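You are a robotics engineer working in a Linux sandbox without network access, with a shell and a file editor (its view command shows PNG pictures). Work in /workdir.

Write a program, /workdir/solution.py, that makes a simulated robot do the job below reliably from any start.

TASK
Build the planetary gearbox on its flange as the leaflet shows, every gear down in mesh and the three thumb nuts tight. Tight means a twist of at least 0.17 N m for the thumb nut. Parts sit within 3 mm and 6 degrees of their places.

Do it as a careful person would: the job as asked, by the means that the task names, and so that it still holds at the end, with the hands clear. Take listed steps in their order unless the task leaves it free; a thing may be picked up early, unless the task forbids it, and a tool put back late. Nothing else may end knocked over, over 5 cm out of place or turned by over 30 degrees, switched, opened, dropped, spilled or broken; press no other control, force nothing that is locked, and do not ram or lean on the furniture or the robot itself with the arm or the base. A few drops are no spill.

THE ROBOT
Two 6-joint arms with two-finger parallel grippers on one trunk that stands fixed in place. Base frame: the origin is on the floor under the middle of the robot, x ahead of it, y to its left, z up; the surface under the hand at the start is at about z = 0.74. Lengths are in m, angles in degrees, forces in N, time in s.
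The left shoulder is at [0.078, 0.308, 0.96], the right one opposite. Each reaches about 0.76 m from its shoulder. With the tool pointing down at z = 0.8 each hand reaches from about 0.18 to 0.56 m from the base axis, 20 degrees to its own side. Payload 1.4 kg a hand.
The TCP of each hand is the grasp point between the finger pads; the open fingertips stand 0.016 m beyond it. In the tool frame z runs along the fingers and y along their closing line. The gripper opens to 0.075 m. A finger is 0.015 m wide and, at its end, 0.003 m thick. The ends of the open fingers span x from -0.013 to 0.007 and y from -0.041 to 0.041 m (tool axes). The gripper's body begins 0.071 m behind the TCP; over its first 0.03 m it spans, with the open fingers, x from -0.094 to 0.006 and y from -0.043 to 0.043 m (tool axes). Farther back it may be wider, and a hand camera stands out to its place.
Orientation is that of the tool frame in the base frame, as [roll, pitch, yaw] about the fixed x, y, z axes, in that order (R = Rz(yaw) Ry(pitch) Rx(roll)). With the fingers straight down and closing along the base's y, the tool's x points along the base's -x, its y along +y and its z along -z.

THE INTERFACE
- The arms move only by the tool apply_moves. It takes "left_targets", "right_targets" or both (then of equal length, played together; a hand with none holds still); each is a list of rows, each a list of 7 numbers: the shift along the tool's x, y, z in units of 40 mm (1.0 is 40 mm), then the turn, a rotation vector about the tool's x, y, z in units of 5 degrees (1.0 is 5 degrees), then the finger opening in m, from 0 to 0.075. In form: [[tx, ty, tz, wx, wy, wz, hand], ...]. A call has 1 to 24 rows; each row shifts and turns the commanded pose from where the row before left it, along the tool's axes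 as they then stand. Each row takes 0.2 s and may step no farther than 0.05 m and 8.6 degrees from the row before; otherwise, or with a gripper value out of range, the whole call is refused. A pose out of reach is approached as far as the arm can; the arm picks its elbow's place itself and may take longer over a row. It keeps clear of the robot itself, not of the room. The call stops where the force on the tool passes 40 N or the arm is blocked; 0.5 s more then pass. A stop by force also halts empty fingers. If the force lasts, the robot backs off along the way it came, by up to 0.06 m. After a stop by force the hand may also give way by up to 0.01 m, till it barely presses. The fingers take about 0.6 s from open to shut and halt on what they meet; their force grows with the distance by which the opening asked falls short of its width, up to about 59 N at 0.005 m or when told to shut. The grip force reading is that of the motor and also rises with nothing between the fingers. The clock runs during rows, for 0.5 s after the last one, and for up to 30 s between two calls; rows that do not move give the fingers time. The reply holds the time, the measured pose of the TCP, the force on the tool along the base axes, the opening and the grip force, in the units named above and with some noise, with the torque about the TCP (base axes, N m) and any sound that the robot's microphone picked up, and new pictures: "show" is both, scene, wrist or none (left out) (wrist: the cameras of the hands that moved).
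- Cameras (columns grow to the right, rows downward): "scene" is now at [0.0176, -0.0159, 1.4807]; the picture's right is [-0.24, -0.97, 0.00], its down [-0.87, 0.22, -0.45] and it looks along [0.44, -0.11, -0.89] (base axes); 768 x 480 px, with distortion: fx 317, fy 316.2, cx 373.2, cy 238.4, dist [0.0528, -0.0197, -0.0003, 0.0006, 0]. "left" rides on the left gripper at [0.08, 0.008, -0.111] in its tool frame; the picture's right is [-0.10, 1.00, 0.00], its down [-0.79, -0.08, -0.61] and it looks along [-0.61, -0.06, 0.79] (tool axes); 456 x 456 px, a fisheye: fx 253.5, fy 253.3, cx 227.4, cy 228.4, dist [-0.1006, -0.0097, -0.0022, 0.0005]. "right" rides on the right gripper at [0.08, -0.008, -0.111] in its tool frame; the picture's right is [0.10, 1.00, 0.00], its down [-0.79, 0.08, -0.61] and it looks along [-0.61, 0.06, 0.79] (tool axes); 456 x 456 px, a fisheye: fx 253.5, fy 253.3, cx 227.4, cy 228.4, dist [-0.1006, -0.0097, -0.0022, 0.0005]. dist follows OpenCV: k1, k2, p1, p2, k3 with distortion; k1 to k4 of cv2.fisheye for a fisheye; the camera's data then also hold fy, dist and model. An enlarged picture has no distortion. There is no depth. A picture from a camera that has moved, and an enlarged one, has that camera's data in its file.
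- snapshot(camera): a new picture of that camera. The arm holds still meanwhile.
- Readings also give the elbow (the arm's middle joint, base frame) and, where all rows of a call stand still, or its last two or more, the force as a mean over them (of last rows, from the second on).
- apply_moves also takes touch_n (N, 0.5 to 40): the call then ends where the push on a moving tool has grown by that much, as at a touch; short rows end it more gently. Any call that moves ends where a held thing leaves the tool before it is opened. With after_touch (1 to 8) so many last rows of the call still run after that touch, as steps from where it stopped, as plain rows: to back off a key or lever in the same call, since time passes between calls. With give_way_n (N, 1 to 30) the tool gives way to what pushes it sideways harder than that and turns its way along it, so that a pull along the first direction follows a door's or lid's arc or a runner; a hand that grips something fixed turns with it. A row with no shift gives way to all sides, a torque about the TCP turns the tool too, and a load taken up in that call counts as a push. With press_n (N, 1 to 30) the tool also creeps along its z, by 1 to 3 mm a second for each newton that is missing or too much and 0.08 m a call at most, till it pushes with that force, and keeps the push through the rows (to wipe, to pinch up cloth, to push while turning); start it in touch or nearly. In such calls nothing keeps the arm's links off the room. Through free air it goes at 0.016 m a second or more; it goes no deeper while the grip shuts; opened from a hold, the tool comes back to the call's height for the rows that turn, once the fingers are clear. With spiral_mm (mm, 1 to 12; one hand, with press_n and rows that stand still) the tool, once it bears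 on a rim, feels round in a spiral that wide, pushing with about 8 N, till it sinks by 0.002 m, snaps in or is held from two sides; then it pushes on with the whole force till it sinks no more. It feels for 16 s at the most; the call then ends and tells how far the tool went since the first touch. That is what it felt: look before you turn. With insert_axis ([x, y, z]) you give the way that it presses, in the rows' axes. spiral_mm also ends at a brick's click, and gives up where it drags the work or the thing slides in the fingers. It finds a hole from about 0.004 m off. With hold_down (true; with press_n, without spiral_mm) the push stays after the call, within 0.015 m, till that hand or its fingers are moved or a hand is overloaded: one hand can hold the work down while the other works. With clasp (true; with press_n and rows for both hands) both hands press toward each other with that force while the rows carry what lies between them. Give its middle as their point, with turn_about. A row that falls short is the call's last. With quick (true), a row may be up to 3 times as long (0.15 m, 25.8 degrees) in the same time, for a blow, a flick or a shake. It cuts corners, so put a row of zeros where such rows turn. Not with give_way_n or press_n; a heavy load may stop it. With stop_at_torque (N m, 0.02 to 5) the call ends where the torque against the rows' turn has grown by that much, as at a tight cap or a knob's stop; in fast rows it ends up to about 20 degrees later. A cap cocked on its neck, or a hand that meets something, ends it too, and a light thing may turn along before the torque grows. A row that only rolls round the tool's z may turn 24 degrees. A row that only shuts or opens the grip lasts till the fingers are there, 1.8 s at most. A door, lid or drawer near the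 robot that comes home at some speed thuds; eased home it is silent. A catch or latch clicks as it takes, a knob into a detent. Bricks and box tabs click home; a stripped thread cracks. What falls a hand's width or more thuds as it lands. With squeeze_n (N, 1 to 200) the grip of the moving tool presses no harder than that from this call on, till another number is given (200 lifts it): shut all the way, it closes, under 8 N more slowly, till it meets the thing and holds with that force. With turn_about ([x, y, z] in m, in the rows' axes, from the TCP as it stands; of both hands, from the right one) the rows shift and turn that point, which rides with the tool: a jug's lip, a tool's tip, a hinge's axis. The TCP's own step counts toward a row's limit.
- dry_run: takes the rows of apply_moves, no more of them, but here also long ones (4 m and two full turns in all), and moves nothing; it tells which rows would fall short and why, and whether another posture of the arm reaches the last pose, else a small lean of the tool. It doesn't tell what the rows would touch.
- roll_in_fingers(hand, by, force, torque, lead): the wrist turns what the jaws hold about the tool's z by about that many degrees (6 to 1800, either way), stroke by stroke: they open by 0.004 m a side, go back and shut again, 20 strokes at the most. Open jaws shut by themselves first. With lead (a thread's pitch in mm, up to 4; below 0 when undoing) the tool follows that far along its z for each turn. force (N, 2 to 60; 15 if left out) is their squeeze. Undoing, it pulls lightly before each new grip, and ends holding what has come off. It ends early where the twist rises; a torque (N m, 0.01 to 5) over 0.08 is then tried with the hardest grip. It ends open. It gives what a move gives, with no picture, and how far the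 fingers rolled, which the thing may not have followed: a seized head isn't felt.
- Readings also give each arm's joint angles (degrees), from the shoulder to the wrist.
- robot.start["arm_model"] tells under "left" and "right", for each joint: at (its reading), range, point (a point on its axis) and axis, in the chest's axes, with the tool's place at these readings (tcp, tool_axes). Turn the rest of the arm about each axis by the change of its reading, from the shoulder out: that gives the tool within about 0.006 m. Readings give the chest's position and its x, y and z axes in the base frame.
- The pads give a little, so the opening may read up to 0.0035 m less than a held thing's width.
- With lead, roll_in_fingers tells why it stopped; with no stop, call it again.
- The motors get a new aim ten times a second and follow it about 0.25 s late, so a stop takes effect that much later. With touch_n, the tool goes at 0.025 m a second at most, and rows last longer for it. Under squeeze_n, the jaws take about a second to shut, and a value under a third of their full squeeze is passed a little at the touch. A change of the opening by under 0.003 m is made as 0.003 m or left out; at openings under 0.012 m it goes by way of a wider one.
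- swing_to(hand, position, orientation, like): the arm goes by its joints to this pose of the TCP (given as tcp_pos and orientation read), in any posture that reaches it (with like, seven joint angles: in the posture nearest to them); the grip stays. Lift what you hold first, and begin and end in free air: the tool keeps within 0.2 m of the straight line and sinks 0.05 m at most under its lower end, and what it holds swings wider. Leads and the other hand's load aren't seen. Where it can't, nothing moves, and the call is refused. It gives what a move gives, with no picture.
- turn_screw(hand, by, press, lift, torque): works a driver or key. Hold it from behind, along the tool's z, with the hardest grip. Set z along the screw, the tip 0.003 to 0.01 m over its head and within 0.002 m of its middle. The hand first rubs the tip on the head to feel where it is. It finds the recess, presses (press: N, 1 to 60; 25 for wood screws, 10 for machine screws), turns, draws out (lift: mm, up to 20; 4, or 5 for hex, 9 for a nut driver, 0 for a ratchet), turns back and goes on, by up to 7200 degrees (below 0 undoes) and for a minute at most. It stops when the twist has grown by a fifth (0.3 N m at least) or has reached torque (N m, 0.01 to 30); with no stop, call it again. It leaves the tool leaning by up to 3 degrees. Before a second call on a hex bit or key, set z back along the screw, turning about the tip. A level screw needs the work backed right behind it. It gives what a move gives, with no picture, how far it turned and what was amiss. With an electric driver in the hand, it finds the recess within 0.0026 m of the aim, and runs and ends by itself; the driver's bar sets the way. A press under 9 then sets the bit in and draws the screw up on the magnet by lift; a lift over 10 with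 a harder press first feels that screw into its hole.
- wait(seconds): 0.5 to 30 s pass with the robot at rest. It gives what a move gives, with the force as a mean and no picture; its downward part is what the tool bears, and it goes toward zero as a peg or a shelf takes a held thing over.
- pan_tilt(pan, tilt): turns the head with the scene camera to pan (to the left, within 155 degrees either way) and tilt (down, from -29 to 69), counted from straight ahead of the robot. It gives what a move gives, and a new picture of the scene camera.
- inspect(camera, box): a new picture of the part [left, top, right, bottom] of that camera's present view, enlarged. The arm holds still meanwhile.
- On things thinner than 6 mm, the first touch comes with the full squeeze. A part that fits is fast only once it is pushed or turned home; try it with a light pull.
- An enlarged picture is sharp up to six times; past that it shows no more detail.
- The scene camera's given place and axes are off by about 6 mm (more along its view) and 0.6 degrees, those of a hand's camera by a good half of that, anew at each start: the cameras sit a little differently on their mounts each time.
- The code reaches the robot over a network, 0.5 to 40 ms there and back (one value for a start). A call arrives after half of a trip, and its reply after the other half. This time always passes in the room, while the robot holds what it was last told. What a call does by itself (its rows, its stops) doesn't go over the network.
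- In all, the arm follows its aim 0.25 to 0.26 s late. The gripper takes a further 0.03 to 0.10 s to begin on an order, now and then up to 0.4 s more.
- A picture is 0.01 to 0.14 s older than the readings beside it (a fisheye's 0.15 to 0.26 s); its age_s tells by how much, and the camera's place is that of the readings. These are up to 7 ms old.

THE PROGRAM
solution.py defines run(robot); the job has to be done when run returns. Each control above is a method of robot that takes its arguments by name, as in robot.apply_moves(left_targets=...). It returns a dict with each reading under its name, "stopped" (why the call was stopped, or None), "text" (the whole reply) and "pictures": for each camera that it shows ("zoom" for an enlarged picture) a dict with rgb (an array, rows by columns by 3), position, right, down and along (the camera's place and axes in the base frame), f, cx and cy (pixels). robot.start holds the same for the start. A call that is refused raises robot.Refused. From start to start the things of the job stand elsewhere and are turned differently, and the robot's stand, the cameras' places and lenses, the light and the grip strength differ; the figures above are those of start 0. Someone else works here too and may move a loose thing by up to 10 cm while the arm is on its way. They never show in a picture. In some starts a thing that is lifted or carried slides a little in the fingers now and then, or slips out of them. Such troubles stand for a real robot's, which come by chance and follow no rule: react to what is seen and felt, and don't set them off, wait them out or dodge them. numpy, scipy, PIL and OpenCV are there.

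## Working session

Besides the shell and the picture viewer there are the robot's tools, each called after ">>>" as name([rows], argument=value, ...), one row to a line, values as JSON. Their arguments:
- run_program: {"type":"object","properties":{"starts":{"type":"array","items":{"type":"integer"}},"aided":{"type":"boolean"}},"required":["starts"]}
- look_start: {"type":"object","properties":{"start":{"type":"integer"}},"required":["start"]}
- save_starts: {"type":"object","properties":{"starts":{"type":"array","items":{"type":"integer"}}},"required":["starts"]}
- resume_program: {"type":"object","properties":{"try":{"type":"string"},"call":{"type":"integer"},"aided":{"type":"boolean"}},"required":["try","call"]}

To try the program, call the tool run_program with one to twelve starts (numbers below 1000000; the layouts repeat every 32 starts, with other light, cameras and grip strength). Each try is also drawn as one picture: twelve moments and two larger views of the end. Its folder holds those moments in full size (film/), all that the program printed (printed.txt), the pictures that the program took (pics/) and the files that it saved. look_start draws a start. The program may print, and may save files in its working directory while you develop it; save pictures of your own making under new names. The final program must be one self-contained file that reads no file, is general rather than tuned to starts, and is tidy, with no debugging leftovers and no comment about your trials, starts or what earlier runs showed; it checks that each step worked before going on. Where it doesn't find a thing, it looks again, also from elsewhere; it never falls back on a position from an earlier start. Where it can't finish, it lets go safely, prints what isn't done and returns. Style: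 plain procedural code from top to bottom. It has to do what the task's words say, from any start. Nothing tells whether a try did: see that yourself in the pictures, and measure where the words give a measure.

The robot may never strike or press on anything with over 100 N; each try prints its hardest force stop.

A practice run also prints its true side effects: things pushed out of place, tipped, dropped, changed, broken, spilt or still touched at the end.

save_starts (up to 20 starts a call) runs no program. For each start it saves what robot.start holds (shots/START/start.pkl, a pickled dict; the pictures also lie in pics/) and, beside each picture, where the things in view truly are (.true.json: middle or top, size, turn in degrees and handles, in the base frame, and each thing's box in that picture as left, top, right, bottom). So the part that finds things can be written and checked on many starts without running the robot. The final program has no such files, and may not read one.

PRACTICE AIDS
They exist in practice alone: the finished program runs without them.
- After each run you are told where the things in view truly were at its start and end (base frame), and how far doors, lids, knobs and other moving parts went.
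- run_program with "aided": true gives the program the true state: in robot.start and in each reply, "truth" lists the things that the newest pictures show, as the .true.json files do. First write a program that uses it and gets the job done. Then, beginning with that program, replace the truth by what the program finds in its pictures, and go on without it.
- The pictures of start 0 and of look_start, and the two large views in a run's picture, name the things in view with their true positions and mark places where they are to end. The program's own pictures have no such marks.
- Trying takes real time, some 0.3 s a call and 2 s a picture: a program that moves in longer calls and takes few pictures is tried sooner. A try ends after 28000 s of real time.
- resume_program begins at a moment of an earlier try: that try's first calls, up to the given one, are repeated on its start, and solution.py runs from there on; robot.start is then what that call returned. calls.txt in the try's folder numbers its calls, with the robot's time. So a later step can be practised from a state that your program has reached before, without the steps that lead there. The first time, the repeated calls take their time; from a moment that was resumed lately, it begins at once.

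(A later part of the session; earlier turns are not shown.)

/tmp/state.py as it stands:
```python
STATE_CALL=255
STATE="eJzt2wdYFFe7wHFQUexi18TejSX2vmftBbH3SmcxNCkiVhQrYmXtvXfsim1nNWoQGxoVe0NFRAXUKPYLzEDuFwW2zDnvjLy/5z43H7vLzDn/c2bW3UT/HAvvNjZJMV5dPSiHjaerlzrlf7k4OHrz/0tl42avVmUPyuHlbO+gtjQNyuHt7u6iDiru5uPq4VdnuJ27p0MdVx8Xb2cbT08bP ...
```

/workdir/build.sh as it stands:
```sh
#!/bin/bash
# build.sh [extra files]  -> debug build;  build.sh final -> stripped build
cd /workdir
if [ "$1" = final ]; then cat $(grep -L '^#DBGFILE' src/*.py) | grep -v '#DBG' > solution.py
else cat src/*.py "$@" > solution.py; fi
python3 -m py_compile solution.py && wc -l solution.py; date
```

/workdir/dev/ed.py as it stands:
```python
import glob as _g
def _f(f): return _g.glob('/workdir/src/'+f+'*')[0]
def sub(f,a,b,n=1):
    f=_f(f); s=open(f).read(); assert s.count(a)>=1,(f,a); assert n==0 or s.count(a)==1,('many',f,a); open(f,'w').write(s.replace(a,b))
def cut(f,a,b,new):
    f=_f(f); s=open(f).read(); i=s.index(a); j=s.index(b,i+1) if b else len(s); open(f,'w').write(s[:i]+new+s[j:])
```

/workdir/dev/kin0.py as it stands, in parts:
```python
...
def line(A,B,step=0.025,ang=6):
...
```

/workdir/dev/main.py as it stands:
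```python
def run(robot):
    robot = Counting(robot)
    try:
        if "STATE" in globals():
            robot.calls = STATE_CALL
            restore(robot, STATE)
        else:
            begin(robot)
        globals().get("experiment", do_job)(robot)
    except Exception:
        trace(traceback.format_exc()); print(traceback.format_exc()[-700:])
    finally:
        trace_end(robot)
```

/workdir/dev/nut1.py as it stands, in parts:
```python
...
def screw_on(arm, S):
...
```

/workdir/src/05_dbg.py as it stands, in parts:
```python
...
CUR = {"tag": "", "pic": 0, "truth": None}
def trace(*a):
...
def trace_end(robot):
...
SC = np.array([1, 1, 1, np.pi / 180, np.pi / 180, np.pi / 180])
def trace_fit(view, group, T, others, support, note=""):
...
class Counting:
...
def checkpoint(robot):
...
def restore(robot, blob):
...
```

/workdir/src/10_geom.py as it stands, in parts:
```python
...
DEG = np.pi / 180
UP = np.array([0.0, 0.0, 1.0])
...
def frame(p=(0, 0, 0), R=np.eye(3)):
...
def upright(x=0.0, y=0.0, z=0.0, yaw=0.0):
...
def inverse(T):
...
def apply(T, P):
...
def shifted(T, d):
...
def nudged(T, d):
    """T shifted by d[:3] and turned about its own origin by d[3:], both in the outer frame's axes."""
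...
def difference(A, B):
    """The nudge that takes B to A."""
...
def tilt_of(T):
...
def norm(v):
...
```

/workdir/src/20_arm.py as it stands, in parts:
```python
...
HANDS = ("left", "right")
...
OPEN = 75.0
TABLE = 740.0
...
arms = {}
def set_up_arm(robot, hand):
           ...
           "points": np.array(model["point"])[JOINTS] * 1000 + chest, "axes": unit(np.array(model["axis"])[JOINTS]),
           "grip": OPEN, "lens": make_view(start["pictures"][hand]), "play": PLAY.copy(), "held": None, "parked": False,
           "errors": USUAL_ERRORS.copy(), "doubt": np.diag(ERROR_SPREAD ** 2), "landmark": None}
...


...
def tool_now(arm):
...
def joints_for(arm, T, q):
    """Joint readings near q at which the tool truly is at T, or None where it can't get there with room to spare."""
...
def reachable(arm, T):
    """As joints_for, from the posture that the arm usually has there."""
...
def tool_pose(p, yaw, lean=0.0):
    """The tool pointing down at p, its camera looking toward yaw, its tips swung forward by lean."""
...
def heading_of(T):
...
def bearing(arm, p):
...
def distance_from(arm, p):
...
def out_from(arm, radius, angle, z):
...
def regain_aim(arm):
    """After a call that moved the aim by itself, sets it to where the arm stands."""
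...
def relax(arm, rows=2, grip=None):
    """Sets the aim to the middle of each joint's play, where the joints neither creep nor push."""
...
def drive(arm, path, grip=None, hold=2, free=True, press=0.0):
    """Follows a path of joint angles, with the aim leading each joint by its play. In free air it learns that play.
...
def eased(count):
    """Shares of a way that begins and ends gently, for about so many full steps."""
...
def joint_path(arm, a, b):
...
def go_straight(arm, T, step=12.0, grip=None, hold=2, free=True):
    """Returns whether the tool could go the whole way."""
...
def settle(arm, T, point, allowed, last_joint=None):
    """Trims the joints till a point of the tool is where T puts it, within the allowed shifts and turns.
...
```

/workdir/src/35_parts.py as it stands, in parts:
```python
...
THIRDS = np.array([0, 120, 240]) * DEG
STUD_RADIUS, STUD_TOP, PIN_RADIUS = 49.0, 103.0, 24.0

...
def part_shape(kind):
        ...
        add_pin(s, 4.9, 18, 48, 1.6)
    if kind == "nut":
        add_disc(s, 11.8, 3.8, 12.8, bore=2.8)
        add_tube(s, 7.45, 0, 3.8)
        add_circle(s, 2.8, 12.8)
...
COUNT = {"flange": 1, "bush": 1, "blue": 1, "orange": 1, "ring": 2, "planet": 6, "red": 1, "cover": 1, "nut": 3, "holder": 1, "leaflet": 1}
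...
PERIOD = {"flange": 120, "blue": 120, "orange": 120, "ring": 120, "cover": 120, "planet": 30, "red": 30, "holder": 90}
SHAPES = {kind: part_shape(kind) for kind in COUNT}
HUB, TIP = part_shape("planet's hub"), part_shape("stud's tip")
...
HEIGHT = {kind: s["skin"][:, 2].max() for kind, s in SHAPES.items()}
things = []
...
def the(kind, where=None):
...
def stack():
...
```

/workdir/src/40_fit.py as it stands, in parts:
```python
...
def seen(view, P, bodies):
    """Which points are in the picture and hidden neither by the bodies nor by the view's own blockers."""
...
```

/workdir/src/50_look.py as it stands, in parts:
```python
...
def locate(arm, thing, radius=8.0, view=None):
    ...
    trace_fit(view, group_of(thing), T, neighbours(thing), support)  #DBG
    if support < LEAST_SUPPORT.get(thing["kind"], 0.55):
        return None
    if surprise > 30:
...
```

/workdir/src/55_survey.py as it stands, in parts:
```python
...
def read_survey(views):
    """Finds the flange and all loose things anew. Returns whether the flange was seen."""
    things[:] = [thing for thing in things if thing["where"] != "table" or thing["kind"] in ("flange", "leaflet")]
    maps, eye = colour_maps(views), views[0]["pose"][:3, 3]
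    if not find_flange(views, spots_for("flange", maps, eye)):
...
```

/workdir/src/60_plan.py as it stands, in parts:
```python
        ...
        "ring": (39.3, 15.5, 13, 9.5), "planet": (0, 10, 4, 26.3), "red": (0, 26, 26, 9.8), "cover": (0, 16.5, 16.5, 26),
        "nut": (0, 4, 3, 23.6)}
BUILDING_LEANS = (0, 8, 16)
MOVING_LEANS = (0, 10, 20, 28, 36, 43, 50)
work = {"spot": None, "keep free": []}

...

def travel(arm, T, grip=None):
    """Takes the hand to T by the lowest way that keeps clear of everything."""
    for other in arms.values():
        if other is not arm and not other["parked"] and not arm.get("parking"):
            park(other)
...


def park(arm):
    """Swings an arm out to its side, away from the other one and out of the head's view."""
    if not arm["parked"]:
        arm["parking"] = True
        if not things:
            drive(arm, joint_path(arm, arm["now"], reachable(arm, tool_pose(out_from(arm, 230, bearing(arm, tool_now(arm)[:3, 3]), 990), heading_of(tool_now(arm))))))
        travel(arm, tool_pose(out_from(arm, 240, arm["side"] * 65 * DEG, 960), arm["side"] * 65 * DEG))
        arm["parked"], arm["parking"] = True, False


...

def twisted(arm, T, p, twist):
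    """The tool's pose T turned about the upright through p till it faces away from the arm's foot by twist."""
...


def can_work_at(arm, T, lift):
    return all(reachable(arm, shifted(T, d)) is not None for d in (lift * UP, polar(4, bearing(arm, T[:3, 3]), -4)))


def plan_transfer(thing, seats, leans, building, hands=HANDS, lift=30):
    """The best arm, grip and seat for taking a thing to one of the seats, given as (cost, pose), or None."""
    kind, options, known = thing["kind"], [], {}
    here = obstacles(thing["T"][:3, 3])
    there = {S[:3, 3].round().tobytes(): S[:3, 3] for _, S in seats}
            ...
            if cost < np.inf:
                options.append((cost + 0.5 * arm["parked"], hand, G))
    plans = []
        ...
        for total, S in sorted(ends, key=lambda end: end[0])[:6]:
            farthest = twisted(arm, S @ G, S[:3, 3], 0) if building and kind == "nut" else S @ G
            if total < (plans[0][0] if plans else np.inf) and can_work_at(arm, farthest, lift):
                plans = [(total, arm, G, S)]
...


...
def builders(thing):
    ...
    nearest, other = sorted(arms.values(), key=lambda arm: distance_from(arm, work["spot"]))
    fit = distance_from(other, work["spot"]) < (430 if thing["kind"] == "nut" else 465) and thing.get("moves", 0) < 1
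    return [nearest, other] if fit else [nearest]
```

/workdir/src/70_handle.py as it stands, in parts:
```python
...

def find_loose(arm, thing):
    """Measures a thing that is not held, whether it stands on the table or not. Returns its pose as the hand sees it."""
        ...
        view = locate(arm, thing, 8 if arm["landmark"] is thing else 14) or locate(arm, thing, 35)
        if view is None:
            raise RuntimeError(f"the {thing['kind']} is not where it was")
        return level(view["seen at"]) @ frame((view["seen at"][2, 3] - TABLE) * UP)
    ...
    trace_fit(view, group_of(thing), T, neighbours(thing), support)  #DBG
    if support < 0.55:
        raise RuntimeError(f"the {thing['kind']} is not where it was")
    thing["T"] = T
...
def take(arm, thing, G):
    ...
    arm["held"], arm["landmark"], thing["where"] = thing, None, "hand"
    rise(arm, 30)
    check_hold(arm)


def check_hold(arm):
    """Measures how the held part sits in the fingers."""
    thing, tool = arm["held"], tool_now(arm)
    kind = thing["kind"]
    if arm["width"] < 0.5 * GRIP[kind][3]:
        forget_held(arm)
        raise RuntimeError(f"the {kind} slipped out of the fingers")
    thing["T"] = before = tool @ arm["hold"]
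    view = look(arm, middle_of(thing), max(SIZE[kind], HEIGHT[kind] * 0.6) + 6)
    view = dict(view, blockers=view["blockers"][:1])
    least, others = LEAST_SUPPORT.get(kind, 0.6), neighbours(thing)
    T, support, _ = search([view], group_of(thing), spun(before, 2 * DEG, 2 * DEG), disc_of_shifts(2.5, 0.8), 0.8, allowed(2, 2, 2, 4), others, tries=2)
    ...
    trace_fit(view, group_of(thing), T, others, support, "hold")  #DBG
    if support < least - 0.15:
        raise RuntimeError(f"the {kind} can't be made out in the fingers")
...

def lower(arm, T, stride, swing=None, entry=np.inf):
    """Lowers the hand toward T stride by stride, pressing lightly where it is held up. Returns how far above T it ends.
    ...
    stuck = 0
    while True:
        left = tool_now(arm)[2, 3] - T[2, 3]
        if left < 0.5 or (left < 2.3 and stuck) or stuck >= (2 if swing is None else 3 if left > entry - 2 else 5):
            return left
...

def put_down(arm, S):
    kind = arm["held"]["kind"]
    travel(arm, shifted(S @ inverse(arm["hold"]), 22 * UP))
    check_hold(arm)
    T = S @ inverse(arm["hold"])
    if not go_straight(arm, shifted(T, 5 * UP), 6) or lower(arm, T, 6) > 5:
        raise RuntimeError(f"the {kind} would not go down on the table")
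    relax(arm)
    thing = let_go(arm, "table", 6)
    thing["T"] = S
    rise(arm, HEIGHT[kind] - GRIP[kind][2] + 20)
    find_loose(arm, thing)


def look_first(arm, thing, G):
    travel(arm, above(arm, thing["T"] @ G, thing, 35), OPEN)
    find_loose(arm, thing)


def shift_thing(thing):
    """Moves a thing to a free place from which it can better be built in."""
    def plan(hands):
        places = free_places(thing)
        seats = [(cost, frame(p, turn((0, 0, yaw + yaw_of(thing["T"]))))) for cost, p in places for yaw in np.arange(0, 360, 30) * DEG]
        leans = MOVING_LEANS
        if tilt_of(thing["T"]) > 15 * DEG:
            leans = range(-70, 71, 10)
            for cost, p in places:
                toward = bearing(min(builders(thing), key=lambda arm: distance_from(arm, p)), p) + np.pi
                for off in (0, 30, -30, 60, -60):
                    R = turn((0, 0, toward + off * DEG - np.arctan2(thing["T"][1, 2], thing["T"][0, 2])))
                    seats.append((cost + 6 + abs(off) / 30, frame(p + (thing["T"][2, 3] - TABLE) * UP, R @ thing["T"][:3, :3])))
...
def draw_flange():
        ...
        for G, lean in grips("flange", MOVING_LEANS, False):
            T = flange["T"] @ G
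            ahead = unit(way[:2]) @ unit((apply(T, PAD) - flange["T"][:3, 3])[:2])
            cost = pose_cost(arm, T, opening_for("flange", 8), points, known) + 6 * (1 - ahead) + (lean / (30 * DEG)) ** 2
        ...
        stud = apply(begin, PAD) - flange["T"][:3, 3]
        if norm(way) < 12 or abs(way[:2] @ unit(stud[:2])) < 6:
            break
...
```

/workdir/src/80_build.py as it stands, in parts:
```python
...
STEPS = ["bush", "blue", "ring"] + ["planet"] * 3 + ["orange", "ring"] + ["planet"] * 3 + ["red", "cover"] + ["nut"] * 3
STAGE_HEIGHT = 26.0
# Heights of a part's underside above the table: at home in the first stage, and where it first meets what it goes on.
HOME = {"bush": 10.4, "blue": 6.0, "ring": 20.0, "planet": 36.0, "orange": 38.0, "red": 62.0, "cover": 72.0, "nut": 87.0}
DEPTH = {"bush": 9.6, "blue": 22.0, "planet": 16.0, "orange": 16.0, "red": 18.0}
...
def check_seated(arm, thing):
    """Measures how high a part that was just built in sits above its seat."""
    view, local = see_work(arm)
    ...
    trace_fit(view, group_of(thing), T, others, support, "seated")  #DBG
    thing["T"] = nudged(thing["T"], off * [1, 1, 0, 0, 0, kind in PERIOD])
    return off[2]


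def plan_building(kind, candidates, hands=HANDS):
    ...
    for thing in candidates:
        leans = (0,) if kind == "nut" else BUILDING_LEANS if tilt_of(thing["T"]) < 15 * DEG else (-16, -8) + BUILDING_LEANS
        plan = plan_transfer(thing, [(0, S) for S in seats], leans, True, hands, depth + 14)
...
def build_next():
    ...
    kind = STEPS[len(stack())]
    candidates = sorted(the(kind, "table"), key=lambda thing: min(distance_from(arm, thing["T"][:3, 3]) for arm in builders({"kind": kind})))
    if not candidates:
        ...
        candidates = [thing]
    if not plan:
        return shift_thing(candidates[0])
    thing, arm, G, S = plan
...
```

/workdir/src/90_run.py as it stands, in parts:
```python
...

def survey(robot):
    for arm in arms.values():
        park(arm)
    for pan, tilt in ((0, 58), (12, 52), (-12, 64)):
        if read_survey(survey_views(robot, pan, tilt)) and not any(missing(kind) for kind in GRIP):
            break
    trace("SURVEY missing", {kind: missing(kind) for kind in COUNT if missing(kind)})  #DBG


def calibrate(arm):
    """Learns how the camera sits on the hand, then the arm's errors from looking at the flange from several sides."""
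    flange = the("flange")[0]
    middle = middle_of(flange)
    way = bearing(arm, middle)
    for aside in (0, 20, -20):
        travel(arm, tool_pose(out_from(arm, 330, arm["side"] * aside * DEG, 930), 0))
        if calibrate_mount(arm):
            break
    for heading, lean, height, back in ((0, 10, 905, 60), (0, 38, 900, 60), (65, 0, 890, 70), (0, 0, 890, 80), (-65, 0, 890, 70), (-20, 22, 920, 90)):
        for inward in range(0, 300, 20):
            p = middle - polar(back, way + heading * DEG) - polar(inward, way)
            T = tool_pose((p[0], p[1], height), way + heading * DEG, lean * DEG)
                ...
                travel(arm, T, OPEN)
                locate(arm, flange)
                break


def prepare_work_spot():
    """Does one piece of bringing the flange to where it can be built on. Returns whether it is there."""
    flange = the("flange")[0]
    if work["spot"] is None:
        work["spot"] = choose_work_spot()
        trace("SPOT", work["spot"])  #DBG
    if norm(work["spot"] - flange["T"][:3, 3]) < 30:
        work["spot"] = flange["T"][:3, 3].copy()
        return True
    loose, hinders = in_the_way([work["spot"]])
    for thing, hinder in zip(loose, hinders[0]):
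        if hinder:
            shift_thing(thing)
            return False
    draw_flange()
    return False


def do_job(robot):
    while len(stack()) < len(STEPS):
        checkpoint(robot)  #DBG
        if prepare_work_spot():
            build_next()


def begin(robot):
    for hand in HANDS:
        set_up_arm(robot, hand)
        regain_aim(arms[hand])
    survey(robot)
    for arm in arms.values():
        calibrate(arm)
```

View /tmp/p.png

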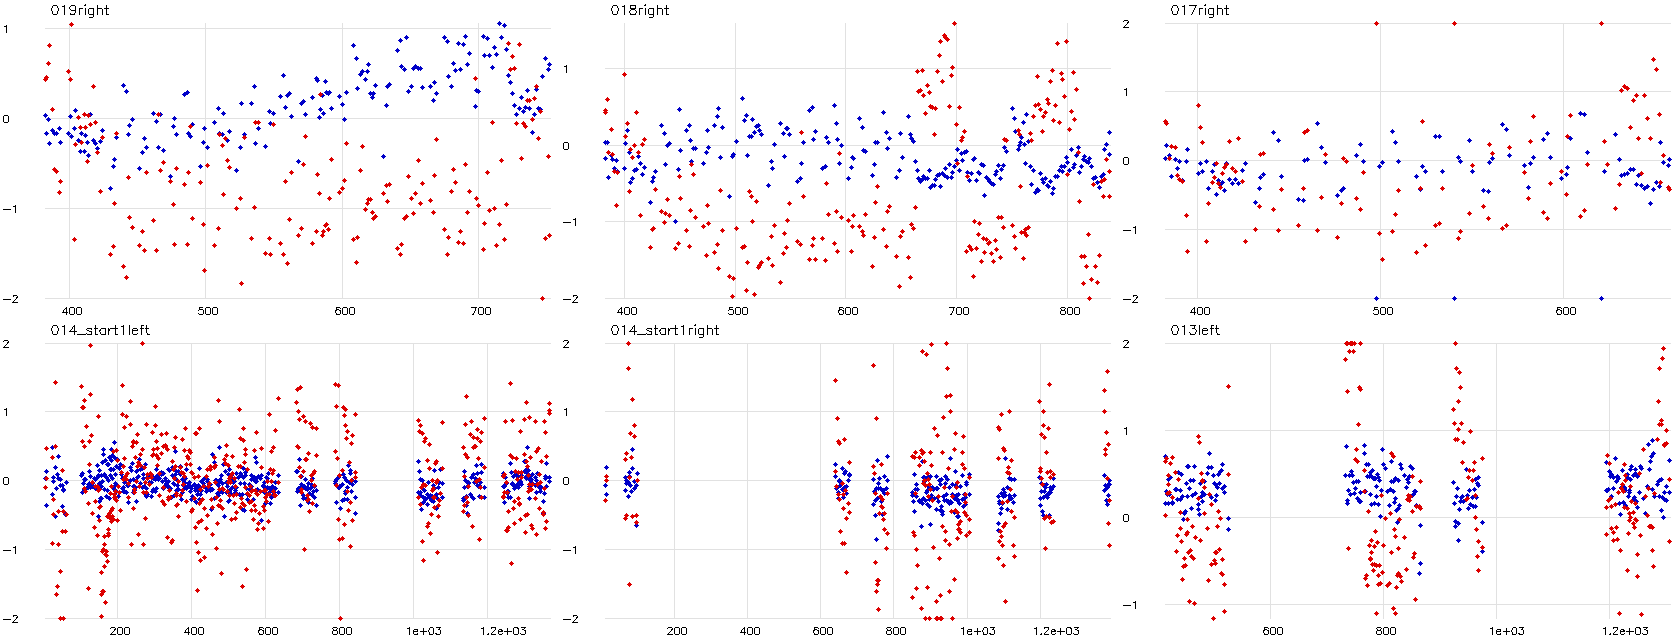

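```bash
cd /workdir
grep -hE 'SEATED' runs/014_start1/log.txt runs/013*/log.txt | sed 's/  */ /g' | cut -d' ' -f4- ; grep -h ' hold ' runs/014_start1/log.txt | awk '{print $4,$6}' | sort | awk '{if(!($1 in m)||$2<m[$1])m[$1]=$2; n[$1]++} END{for(k in m)print k,m[k],n[k]}'
```

```text
SEATED bush sup 0.94 [-0.03 0.2 0.12 -0.21 0.56 -0. ]
SEATED blue sup 0.90 [-0.14 0.02 0.59 -0.1 -0.02 0.01]
SEATED ring sup 0.88 [-0. 0. 0.05 -0.04 0.05 0. ]
SEATED planet sup 0.76 [-0.08 -0.05 1.06 0.1 -0.44 -0.94]
SEATED planet sup 0.83 [-0.1 0.05 0.5 -0.18 -0.84 -2.72]
SEATED planet sup 0.76 [-0.14 0.05 1.49 -0.46 -0.52 3.28]
SEATED orange sup 0.86 [-0.13 0.03 0.31 -0.21 -0.18 -0.03]
SEATED ring sup 0.80 [0. 0.09 0.03 0.08 0.04 0. ]
SEATED planet sup 0.74 [-0.05 -0.04 0.61 0.6 -0.43 1.02]
planet sup 0.79 [-0.07 -0.13 0.08 0.33 -0.44 -2.27]
planet sup 0.77 [-0.09 0.16 0.48 -0.44 -0.49 2.4 ]
red sup 0.66 [-0.19 -0.11 -2.8 0.12 -0.72 -0.14]
cover sup 0.86 [-0.05 0.03 0.01 -0.01 0.23 -0.02]
SEATED planet sup 0.71 [ 0.01 0.06 0.11 -0.42 -0.2 4.09]
SEATED planet sup 0.74 [ 0.07 0.22 1.14 -0.88 -0.28 -3.68]
SEATED planet sup 0.84 [ 0.04 -0.06 0.62 0.47 0.12 -11.35]
SEATED orange sup 0.78 [-0.29 -0.41 -1.84 1.69 -0.82 -0.01]
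SEATED ring sup 0.72 [ 0.26 -0.22 -0.33 0.2 0.25 -0.33]
SEATED planet sup 0.84 [ 0.01 -0.13 0.15 0.65 -0.37 -2.85]
SEATED planet sup 0.71 [-0.14 0.07 0.21 -0.59 -0.93 2.85]
planet sup 0.82 [-0.03 0.32 3.11 -1.07 0. -3.8 ]
red sup 0.73 [ 0.27 0.35 0.53 -1.22 0.6 -3.63]
orange 0.80 6
nut 0.54 1
red 0.66 6
ring 0.83 9
bush 0.84 4
planet 0.53 39
cover 0.83 5
blue 0.83 5
```

```bash
cd /workdir && mkdir -p old && cp -r src old/src_2020 && python3 - <<'E'
exec(open('dev/ed.py').read())
# ---- planner
sub('60_plan','work = {"spot": None, "keep free": []}','work = {"spot": None, "setbacks": 0, "unsure": True}\ndice = np.random.default_rng(0)')
cut('60_plan','def twisted(','def can_work_at','')
sub('60_plan','''            farthest = twisted(arm, S @ G, S[:3, 3], 0) if building and kind == "nut" else S @ G
            if total < (plans[0][0] if plans else np.inf) and can_work_at(arm, farthest, lift):''','''            if total < (plans[0][0] if plans else np.inf) and can_work_at(arm, S @ G, lift):''')
sub('60_plan','''    """The best arm, grip and seat for taking a thing to one of the seats, given as (cost, pose), or None."""''','''    """The best arm, grip and seat for taking a thing to one of the seats, given as (cost, pose), or None.

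    After repeated setbacks the choice is varied."""''')
sub('60_plan','options.append((cost + 0.5 * arm["parked"], hand, G))','options.append((cost + 0.5 * arm["parked"] + 8 * dice.random() * (work["setbacks"] > 1), hand, G))')
sub('60_plan','''< (430 if thing["kind"] == "nut" else 465) and''','''< 465 and''')
sub('60_plan','''"nut": (0, 4, 3, 23.6)}''','''"nut": (0, 4.5, 3, 23.6)}''')
# ---- handling
sub('70_handle','''        if view is None:
            raise RuntimeError(f"the {thing['kind']} is not where it was")''','''        if view is None:
            lose(thing, "is not where it was")''')
sub('70_handle','''    if support < 0.55:
        raise RuntimeError(f"the {thing['kind']} is not where it was")''','''    if support < LEAST_SUPPORT.get(thing["kind"], 0.55):
        lose(thing, "is not where it was")''')
sub('70_handle','''def find_loose(arm, thing):''','''def lose(thing, why):
    """Forgets a part, so that it is looked for anew."""
    things[:] = [other for other in things if other is not thing or thing["kind"] == "flange"]
    for arm in arms.values():
        arm["held"] = None if arm["held"] is thing else arm["held"]
    raise RuntimeError(f"the {thing['kind']} {why}")


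def find_loose(arm, thing):''')
sub('70_handle','''    rise(arm, 30)
    check_hold(arm)


def check_hold(arm):
    """Measures how the held part sits in the fingers."""
    thing, tool = arm["held"], tool_now(arm)
    kind = thing["kind"]
    if arm["width"] < 0.5 * GRIP[kind][3]:
        forget_held(arm)
        raise RuntimeError(f"the {kind} slipped out of the fingers")
''','''    rise(arm, 30)
    check_hold(arm)


def check_grip(arm):
    if arm["width"] < 0.5 * GRIP[arm["held"]["kind"]][3]:
        lose(arm["held"], "slipped out of the fingers")


def check_hold(arm):
    """Measures how the held part sits in the fingers. Returns whether it could be made out."""
    check_grip(arm)
    thing, tool = arm["held"], tool_now(arm)
    kind = thing["kind"]
''')
cut('70_handle','''    if support < least - 0.15:''','def lower(','''    if support > least - 0.12:
        thing["T"], arm["hold"] = T, inverse(tool) @ T
    return support > least - 0.12


''')
sub('70_handle','''    while True:
        left = tool_now(arm)[2, 3] - T[2, 3]''','''    while True:
        check_grip(arm)
        left = tool_now(arm)[2, 3] - T[2, 3]''')
cut('70_handle','def put_down(','def look_first','''def put_down(arm, S):
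    kind = arm["held"]["kind"]
    travel(arm, shifted(S @ inverse(arm["hold"]), 22 * UP))
    known = check_hold(arm)
    T = S @ inverse(arm["hold"])
    if reachable(arm, T) is None or lowest(T, arm["width"]) < 0.5:
        T = shifted(tool_now(arm), -min(lowest(tool_now(arm), arm["width"]) - 1, apply(arm["held"]["T"], SHAPES[kind]["skin"])[:, 2].min() - TABLE) * UP)
    go_straight(arm, shifted(T, (5 if known else 18) * UP), 6)
    lower(arm, T, 6)
    relax(arm)
    thing = let_go(arm, "table", 6)
    thing["T"] = S
    rise(arm, HEIGHT[kind] - GRIP[kind][2] + 20)
    find_loose(arm, thing)


def set_aside(arm):
    """Puts what the hand holds down at a free place."""
    thing = arm["held"]
    check_hold(arm)
    for _, p in free_places(thing):
        points, heading = obstacles(p), heading_of(inverse(arm["hold"]))
        for twist in np.array([0, 30, -30, 60, -60, 90, -90]) * DEG:
            S = upright(*p, bearing(arm, p) + twist - heading)
            T = S @ inverse(arm["hold"])
            if pose_cost(arm, shifted(T, max(0, 2 - lowest(T, OPEN)) * UP), opening_for(thing["kind"], 6), points, {}) < 10 and can_work_at(arm, T, 30):
                return put_down(arm, S)
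    raise RuntimeError(f"no free place was found for the {thing['kind']}")


''')
sub('70_handle','''        if norm(way) < 12''','''        if norm(way) < 12''')
sub('70_handle','''            T = flange["T"] @ G
            ahead''','''            G = shifted(G, STAGE_HEIGHT * len(the("ring", "stack")) * UP + HEIGHT["cover"] / 2 * len(the("cover", "stack")) * UP)
            T = flange["T"] @ G
            ahead''')
sub('80_build','STAGE_HEIGHT = 26.0\n','')
sub('35_parts','STUD_RADIUS, STUD_TOP, PIN_RADIUS = 49.0, 103.0, 24.0','STUD_RADIUS, STUD_TOP, PIN_RADIUS, STAGE_HEIGHT = 49.0, 103.0, 24.0, 26.0')
# ---- building
sub('80_build','''# Heights of a part's underside above the table: at home in the first stage, and where it first meets what it goes on.''','''# The height of a part's underside above the table at home in the first stage (a nut's at the thread), and how deep it goes in.''')
sub('80_build','"nut": 87.0}','"nut": 92.0}')
sub('80_build','''    check_hold(arm)
    local = see_work(arm)[1]''','''    if not check_hold(arm):
        raise RuntimeError(f"the {thing['kind']} can't be made out in the fingers")
    local = see_work(arm)[1]''')
sub('80_build','''    """Measures how high a part that was just built in sits above its seat."""''','''    """Makes sure that a part that was just built in is down on its seat."""''')
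sub('80_build','''    thing["T"] = nudged(thing["T"], off * [1, 1, 0, 0, 0, kind in PERIOD])
    return off[2]
''','''    if support < LEAST_SUPPORT.get(kind, 0.55) - 0.12:
        lose(thing, "is not in its place")
    if off[2] > 6:
        thing["T"], thing["where"] = inverse(local) @ T, "work"
        raise RuntimeError(f"the {kind} is not down in its place")
    thing["T"] = nudged(thing["T"], off * [1, 1, 0, 0, 0, kind in PERIOD])
''')
sub('80_build','''leans = (0,) if kind == "nut" else BUILDING_LEANS if''','''leans = BUILDING_LEANS if''')
sub('80_build','''candidates = sorted(the(kind, "table"), key''','''candidates = the(kind, "work") or sorted(the(kind, "table"), key''')
sub('80_build','''    if not plan:
        return shift_thing''','''    if not plan or work["setbacks"] == 4:
        return shift_thing''')
sub('80_build','''    if kind == "nut":
        return screw_on(arm, S)
''','')
open('src/85_nuts.py','w').write('''

# ---------------------------------------------------------------- screwing the nuts down

PITCH, NUT_DOWN = 0.8, 87.0
FULL_TWIST = 105 * DEG
TIGHT = 0.3  # N m


def at_nut(arm, p, twist):
    """The tool's pose for turning the nut whose underside is at p, facing away from the arm's foot by twist."""
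    return tool_pose(p + 6.0 * UP, bearing(arm, p) + twist) @ frame(-PAD)


def stroke(arm, p, twist, to, press=0.0):
    """Turns the hand round the nut at p from one twist to another. Returns the reading of the torque against it."""
    path = [arm["now"]]
    for share in eased(int(abs(to - twist) / (7.5 * DEG))):
        path.append(joints_for(arm, at_nut(arm, p, twist + (to - twist) * share), path[-1]))
        if path[-1] is None:
            raise RuntimeError("a nut is out of reach")
    if drive(arm, path[1:], free=not press, press=press):
        raise RuntimeError("the hand was stopped at a nut")
    trace("   stroke %.0f" % ((to - twist) / DEG), (difference(tool_now(arm), at_nut(arm, p, to)) / SC)[[0, 1, 2, 5]], "lead", (arm["aim"] - arm["now"]) / DEG, "M", float(arm["moment"][2]), "F", arm["force"])  #DBG
    return arm["moment"][2]


def see_nut(arm, p):
    """Finds the nut near p. Returns its place, and its height above the table, which the stud's tip in its bore shows."""
    view, group = look(arm, p + 8 * UP, 24), [(SHAPES["nut"], np.eye(4))]
    T, support, _ = search([view], group, [frame(p)], disc_of_shifts(10, 1), 1, allowed(4, 1, 0.7, 3))
    tip, tip_support, _ = search([view], [(TIP, np.eye(4))], [T @ frame(13.5 * UP)], np.outer(np.arange(-4, 4, 0.25), T[:3, 2]), 0.3,
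                                 allowed(0.15, 3, 0.1, 0.1), [(SHAPES["nut"], T)])
    trace_fit(view, group, T, [], support, "nut")  #DBG
    trace_fit(view, [(TIP, np.eye(4))], tip, [(SHAPES["nut"], T)], tip_support, "tip")  #DBG
    trace("NUT height", float(STUD_TOP - (inverse(T) @ tip)[2, 3]), "sup", support, tip_support, T[:3, 3] - p, [(t["centre"], t["yaw"]) for t in CUR["truth"] or [] if t["name"] == "gearbox flange"])  #DBG
    if support < 0.35 or tip_support < 0.45:
        raise RuntimeError("a nut can't be made out on its stud")
    return T[:3, 3], STUD_TOP - (inverse(T) @ tip)[2, 3]


def tighten(arm, p, friction):
    """Turns the gripped nut in small steps, bearing down so that the gearbox stays put. Returns the last twist, and whether it got tight."""
    twist, torques = FULL_TWIST, [0.0]
    while twist > -FULL_TWIST + 12 * DEG and min(torques[-2:]) < TIGHT:
        step = (12 if max(torques[-2:]) < 0.09 else 4) * DEG
        torques.append(stroke(arm, p, twist, twist - step, np.clip(10 + 35 * max(torques), 10, 19)) - friction)
        twist -= step
    return twist, min(torques[-2:]) >= TIGHT


def screw_down(nut):
    """Runs a nut down its thread stroke by stroke, and tightens it."""
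    p = nut["T"][:3, 3]
    able = [arm for arm in arms.values() if all(can_work_at(arm, at_nut(arm, p, twist), 15) for twist in (-FULL_TWIST, 0, FULL_TWIST))]
    if not able:
        raise RuntimeError("a nut is out of reach")
    arm = min(able, key=lambda arm: abs(distance_from(arm, p) - 350))
    trace("SCREW", arm["hand"], p, float(distance_from(arm, p)))  #DBG
    travel(arm, over_work(arm, at_nut(arm, p, FULL_TWIST)), opening_for("nut", 10))
    p = apply(see_work(arm)[1], nut["T"][:3, 3])
    floor = p[2] - (nut["T"][2, 3] - TABLE)
    if not go_straight(arm, at_nut(arm, p, FULL_TWIST), 6):
        raise RuntimeError("the hand could not get down to a nut")
    readings = nut.setdefault("readings", [])
    for _ in range(20):
        relax(arm)
        p, height = see_nut(arm, p)
        p[2], nut["T"][2, 3] = floor + height, TABLE + height
        if nut.get("tight"):
            break
        settle(arm, at_nut(arm, p, FULL_TWIST), PAD, allowed(1.2, 1.6, 0.9, 4))
        set_grip(arm, 0)
        if abs(arm["width"] - GRIP["nut"][3]) > 4:
            raise RuntimeError("the fingers did not close on a nut")
        friction = np.median(readings) if len(readings) > 2 else 0.1
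        if height < NUT_DOWN + 0.45 or (readings and readings[-1] > friction + 0.14):
            twist, nut["tight"] = tighten(arm, p, friction)
        else:
            twist = max(-FULL_TWIST, FULL_TWIST - (height - NUT_DOWN - 0.2) / PITCH * 2 * np.pi)
            readings.append(stroke(arm, p, FULL_TWIST, twist, 8))
        relax(arm)
        regain_aim(arm)
        set_grip(arm, opening_for("nut", 10))
        p = np.r_[apply(tool_now(arm), PAD)[:2], p[2]]
        if not nut.get("tight"):
            stroke(arm, p, twist, FULL_TWIST)
    rise(arm, 35)
    set_landmark(arm, the("flange")[0], 6, 8 * DEG)
    if not nut.get("tight"):
        raise RuntimeError("a nut would not get tight")
    if height > NUT_DOWN + 1.5:
        nut["tight"] = False
        raise RuntimeError("a nut jams before it is down")
''')
# ---- survey and the job
sub('55_survey','''    """Finds the flange and all loose things anew. Returns whether the flange was seen."""
    things[:] = [thing for thing in things if thing["where"] != "table" or thing["kind"] in ("flange", "leaflet")]
''','''    """Finds the flange and the things that are missing. Returns whether the flange was seen."""
''')
cut('90_run','def survey(','def calibrate(','''def survey(robot):
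    """Finds all loose things anew with the head's camera, from up to three sides."""
    for arm in arms.values():
        park(arm)
        arm["landmark"] = None
    before = [thing for thing in things if thing["where"] == "table" and thing["kind"] not in ("flange", "leaflet")]
    things[:] = [thing for thing in things if not any(thing is old for old in before)]
    flange_seen = False
    for pan, tilt in ((0, 58), (12, 52), (-12, 64)):
        flange_seen |= read_survey(survey_views(robot, pan, tilt))
        if flange_seen and not any(missing(kind) for kind in GRIP):
            break
    trace("SURVEY", flange_seen, "missing", {kind: missing(kind) for kind in COUNT if missing(kind)}, "lying", [(t["kind"], int(tilt_of(t["T"]) / DEG)) for t in things if tilt_of(t["T"]) > 0.1])  #DBG
    for old in before:
        if missing(old["kind"]) and not taken(old["kind"], old["T"][:3, 3]):
            things.append(old)
    if not the("flange"):
        raise RuntimeError("the flange was not found")


''')
sub('90_run','''                locate(arm, flange)
                break
''','''                locate(arm, flange)
                break
    arm["calibrated"] = True
''')
sub('20_arm','"held": None, "parked": False,','"held": None, "parked": False, "calibrated": False,')
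cut('90_run','def prepare_work_spot(',None,'''def prepare_work_spot():
    """Does one piece of bringing the flange to where it can be built on. Returns whether it is there."""
    flange = the("flange")[0]
    p = flange["T"][:3, 3].copy()
    if work["spot"] is None:
        work["spot"] = choose_work_spot()
        trace("SPOT", work["spot"])  #DBG
    if norm(work["spot"] - p) < 30 or (stack() and room_to_edge(p) > 60 and 290 < min(distance_from(arm, p) for arm in arms.values()) < 410):
        work["spot"] = p
        return True
    loose, hinders = in_the_way([work["spot"]])
    for thing, hinder in zip(loose, hinders[0]):
        if hinder and thing["kind"] in GRIP:
            shift_thing(thing)
            return False
    draw_flange()
    return False


def free_hands():
    """Lifts the hands off whatever they were at, and puts down what they hold."""
    for arm in arms.values():
        if not arm["parked"]:
            regain_aim(arm)
            if not arm["held"] and arm["squeeze"] > 10:
                set_grip(arm, min(OPEN, arm["width"] + 8))
            rise(arm, max(0, STUD_TOP + 12 - lowest(tool_now(arm), arm["width"], load_boxes(arm))))
            if arm["held"]:
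                set_aside(arm)


def left_to_do():
    return ([f"build in the {kind}" for kind in STEPS[len(stack()):]]
            + ["tighten a nut"] * (COUNT["nut"] - sum(bool(nut.get("tight")) for nut in the("nut", "stack"))))


def do_next_piece(robot):
    if work["unsure"]:
        free_hands()
        survey(robot)
        work["unsure"] = False
    for arm in arms.values():
        if not arm["calibrated"]:
            calibrate(arm)
    checkpoint(robot)  #DBG
    if prepare_work_spot():
        if len(stack()) < len(STEPS):
            build_next()
        else:
            screw_down(next(nut for nut in the("nut", "stack") if not nut.get("tight")))


def run(robot):
    robot = Counting(robot)  #DBG
    things.clear()
    scene.update(lift=0.0, edges=None)
    work.update(spot=None, setbacks=0, unsure=True)
    for hand in HANDS:
        if "STATE" in globals(): restore(robot, STATE); robot.calls = STATE_CALL; break  #DBG
        set_up_arm(robot, hand)
    for _ in range(90):
        count = len(left_to_do())
        if count == 0 or work["setbacks"] > 6:
            break
        try:
            do_next_piece(robot)
            work["setbacks"] *= len(left_to_do()) == count
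        except (RuntimeError, robot.Refused) as trouble:
            print("Setback:", trouble)
            trace("SETBACK", trouble, [line.split(", in ")[-1].split()[0] for line in traceback.format_exc().splitlines() if ", in " in line]); trace_end(robot)  #DBG
            work.update(setbacks=work["setbacks"] + 1, unsure=True)
    for _ in range(3):
        try:
            free_hands()
            for arm in arms.values():
                park(arm)
            break
        except (RuntimeError, robot.Refused) as trouble:
            print("Setback:", trouble)
    print("Not done: " + ", ".join(left_to_do()) + "." if left_to_do() else "The gearbox is built and its nuts are tight.")
''')
sub('60_plan','''    if not arm["parked"]:
        arm["parking"] = True
        if not things:
            drive(arm, joint_path(arm, arm["now"], reachable(arm, tool_pose(out_from(arm, 230, bearing(arm, tool_now(arm)[:3, 3]), 990), heading_of(tool_now(arm))))))
        travel(arm, tool_pose(out_from(arm, 240, arm["side"] * 65 * DEG, 960), arm["side"] * 65 * DEG))
        arm["parked"], arm["parking"] = True, False''','''    if not arm["parked"]:
        if not things:
            drive(arm, joint_path(arm, arm["now"], reachable(arm, tool_pose(out_from(arm, 230, bearing(arm, tool_now(arm)[:3, 3]), 990), heading_of(tool_now(arm))))))
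        travel(arm, tool_pose(out_from(arm, 240, arm["side"] * 65 * DEG, 960), arm["side"] * 65 * DEG), alone=False)
        arm["parked"] = True
        regain_aim(arm)''')
sub('60_plan','''def travel(arm, T, grip=None):
    """Takes the hand to T by the lowest way that keeps clear of everything."""
    for other in arms.values():
        if other is not arm and not other["parked"] and not arm.get("parking"):''','''def travel(arm, T, grip=None, alone=True):
    """Takes the hand to T by the lowest way that keeps clear of everything, with the other arm parked."""
    for other in arms.values():
        if alone and other is not arm:''')
open('dev/main.py','w').write('''

_run = run


def run(robot):
    try:
        _run(robot)
    except Exception:
        trace(traceback.format_exc()); print(traceback.format_exc()[-500:])
    finally:
        trace_end(robot)
''')
E
grep -n "regain_aim" src/*.py; ./build.sh dev/main.py
```

```text
src/20_arm.py:158:            regain_aim(arm)
src/20_arm.py:163:def regain_aim(arm):
src/60_plan.py:102:        regain_aim(arm)
src/85_nuts.py:83:        regain_aim(arm)
src/90_run.py:68:            regain_aim(arm)
2152 solution.py
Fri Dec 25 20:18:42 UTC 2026
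```

```bash
cd /workdir && ls && ls src dev runs && wc -l src/*.py && cat build.sh
```

```text
__pycache__
build.sh
dev
old
pics
runs
shots
solution.py
src
start0
dev:
ba.py
bias.py
cal1.py
crop.py
dim.pkl
e2.py
e3.py
e4.py
e5.py
e6.py
ed.py
fit_dims.py
fit_finger.py
fits.py
fits3.pkl
g.py
helpers.py
kin0.py
lib.py
main.py
mkstate.py
nut1.py
parts0.py
plot.py
short.py
t_plan.py
t_survey.py
trims.py

runs:
001_start0
003_start0
004_start0
004_start1
005_start0
006_start0
007_start3
007_start4
007_start6
008_start3
008_start4
009_start0
009_start2
009_start33
009_start37
009_start41
009_start8
010_start7
011_start7
012_start3
013_start3
014_start0
014_start1
015_start0
015_start3
015_start4
016_start3
017_start3
018_start3
019_start3

src:
00_head.py
05_dbg.py
10_geom.py
20_arm.py
30_shapes.py
35_parts.py
40_fit.py
50_look.py
55_survey.py
60_plan.py
70_handle.py
80_build.py
85_nuts.py
90_run.py
     7 src/00_head.py
    72 src/05_dbg.py
    70 src/10_geom.py
   276 src/20_arm.py
   115 src/30_shapes.py
   167 src/35_parts.py
   203 src/40_fit.py
   114 src/50_look.py
   204 src/55_survey.py
   217 src/60_plan.py
   274 src/70_handle.py
   203 src/80_build.py
    94 src/85_nuts.py
   124 src/90_run.py
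  2140 total
#!/bin/bash
# build.sh [extra files]  -> debug build;  build.sh final -> stripped build
cd /workdir
if [ "$1" = final ]; then cat $(grep -L '^#DBGFILE' src/*.py) | grep -v '#DBG' > solution.py
else cat src/*.py "$@" > solution.py; fi
python3 -m py_compile solution.py && wc -l solution.py; date
```

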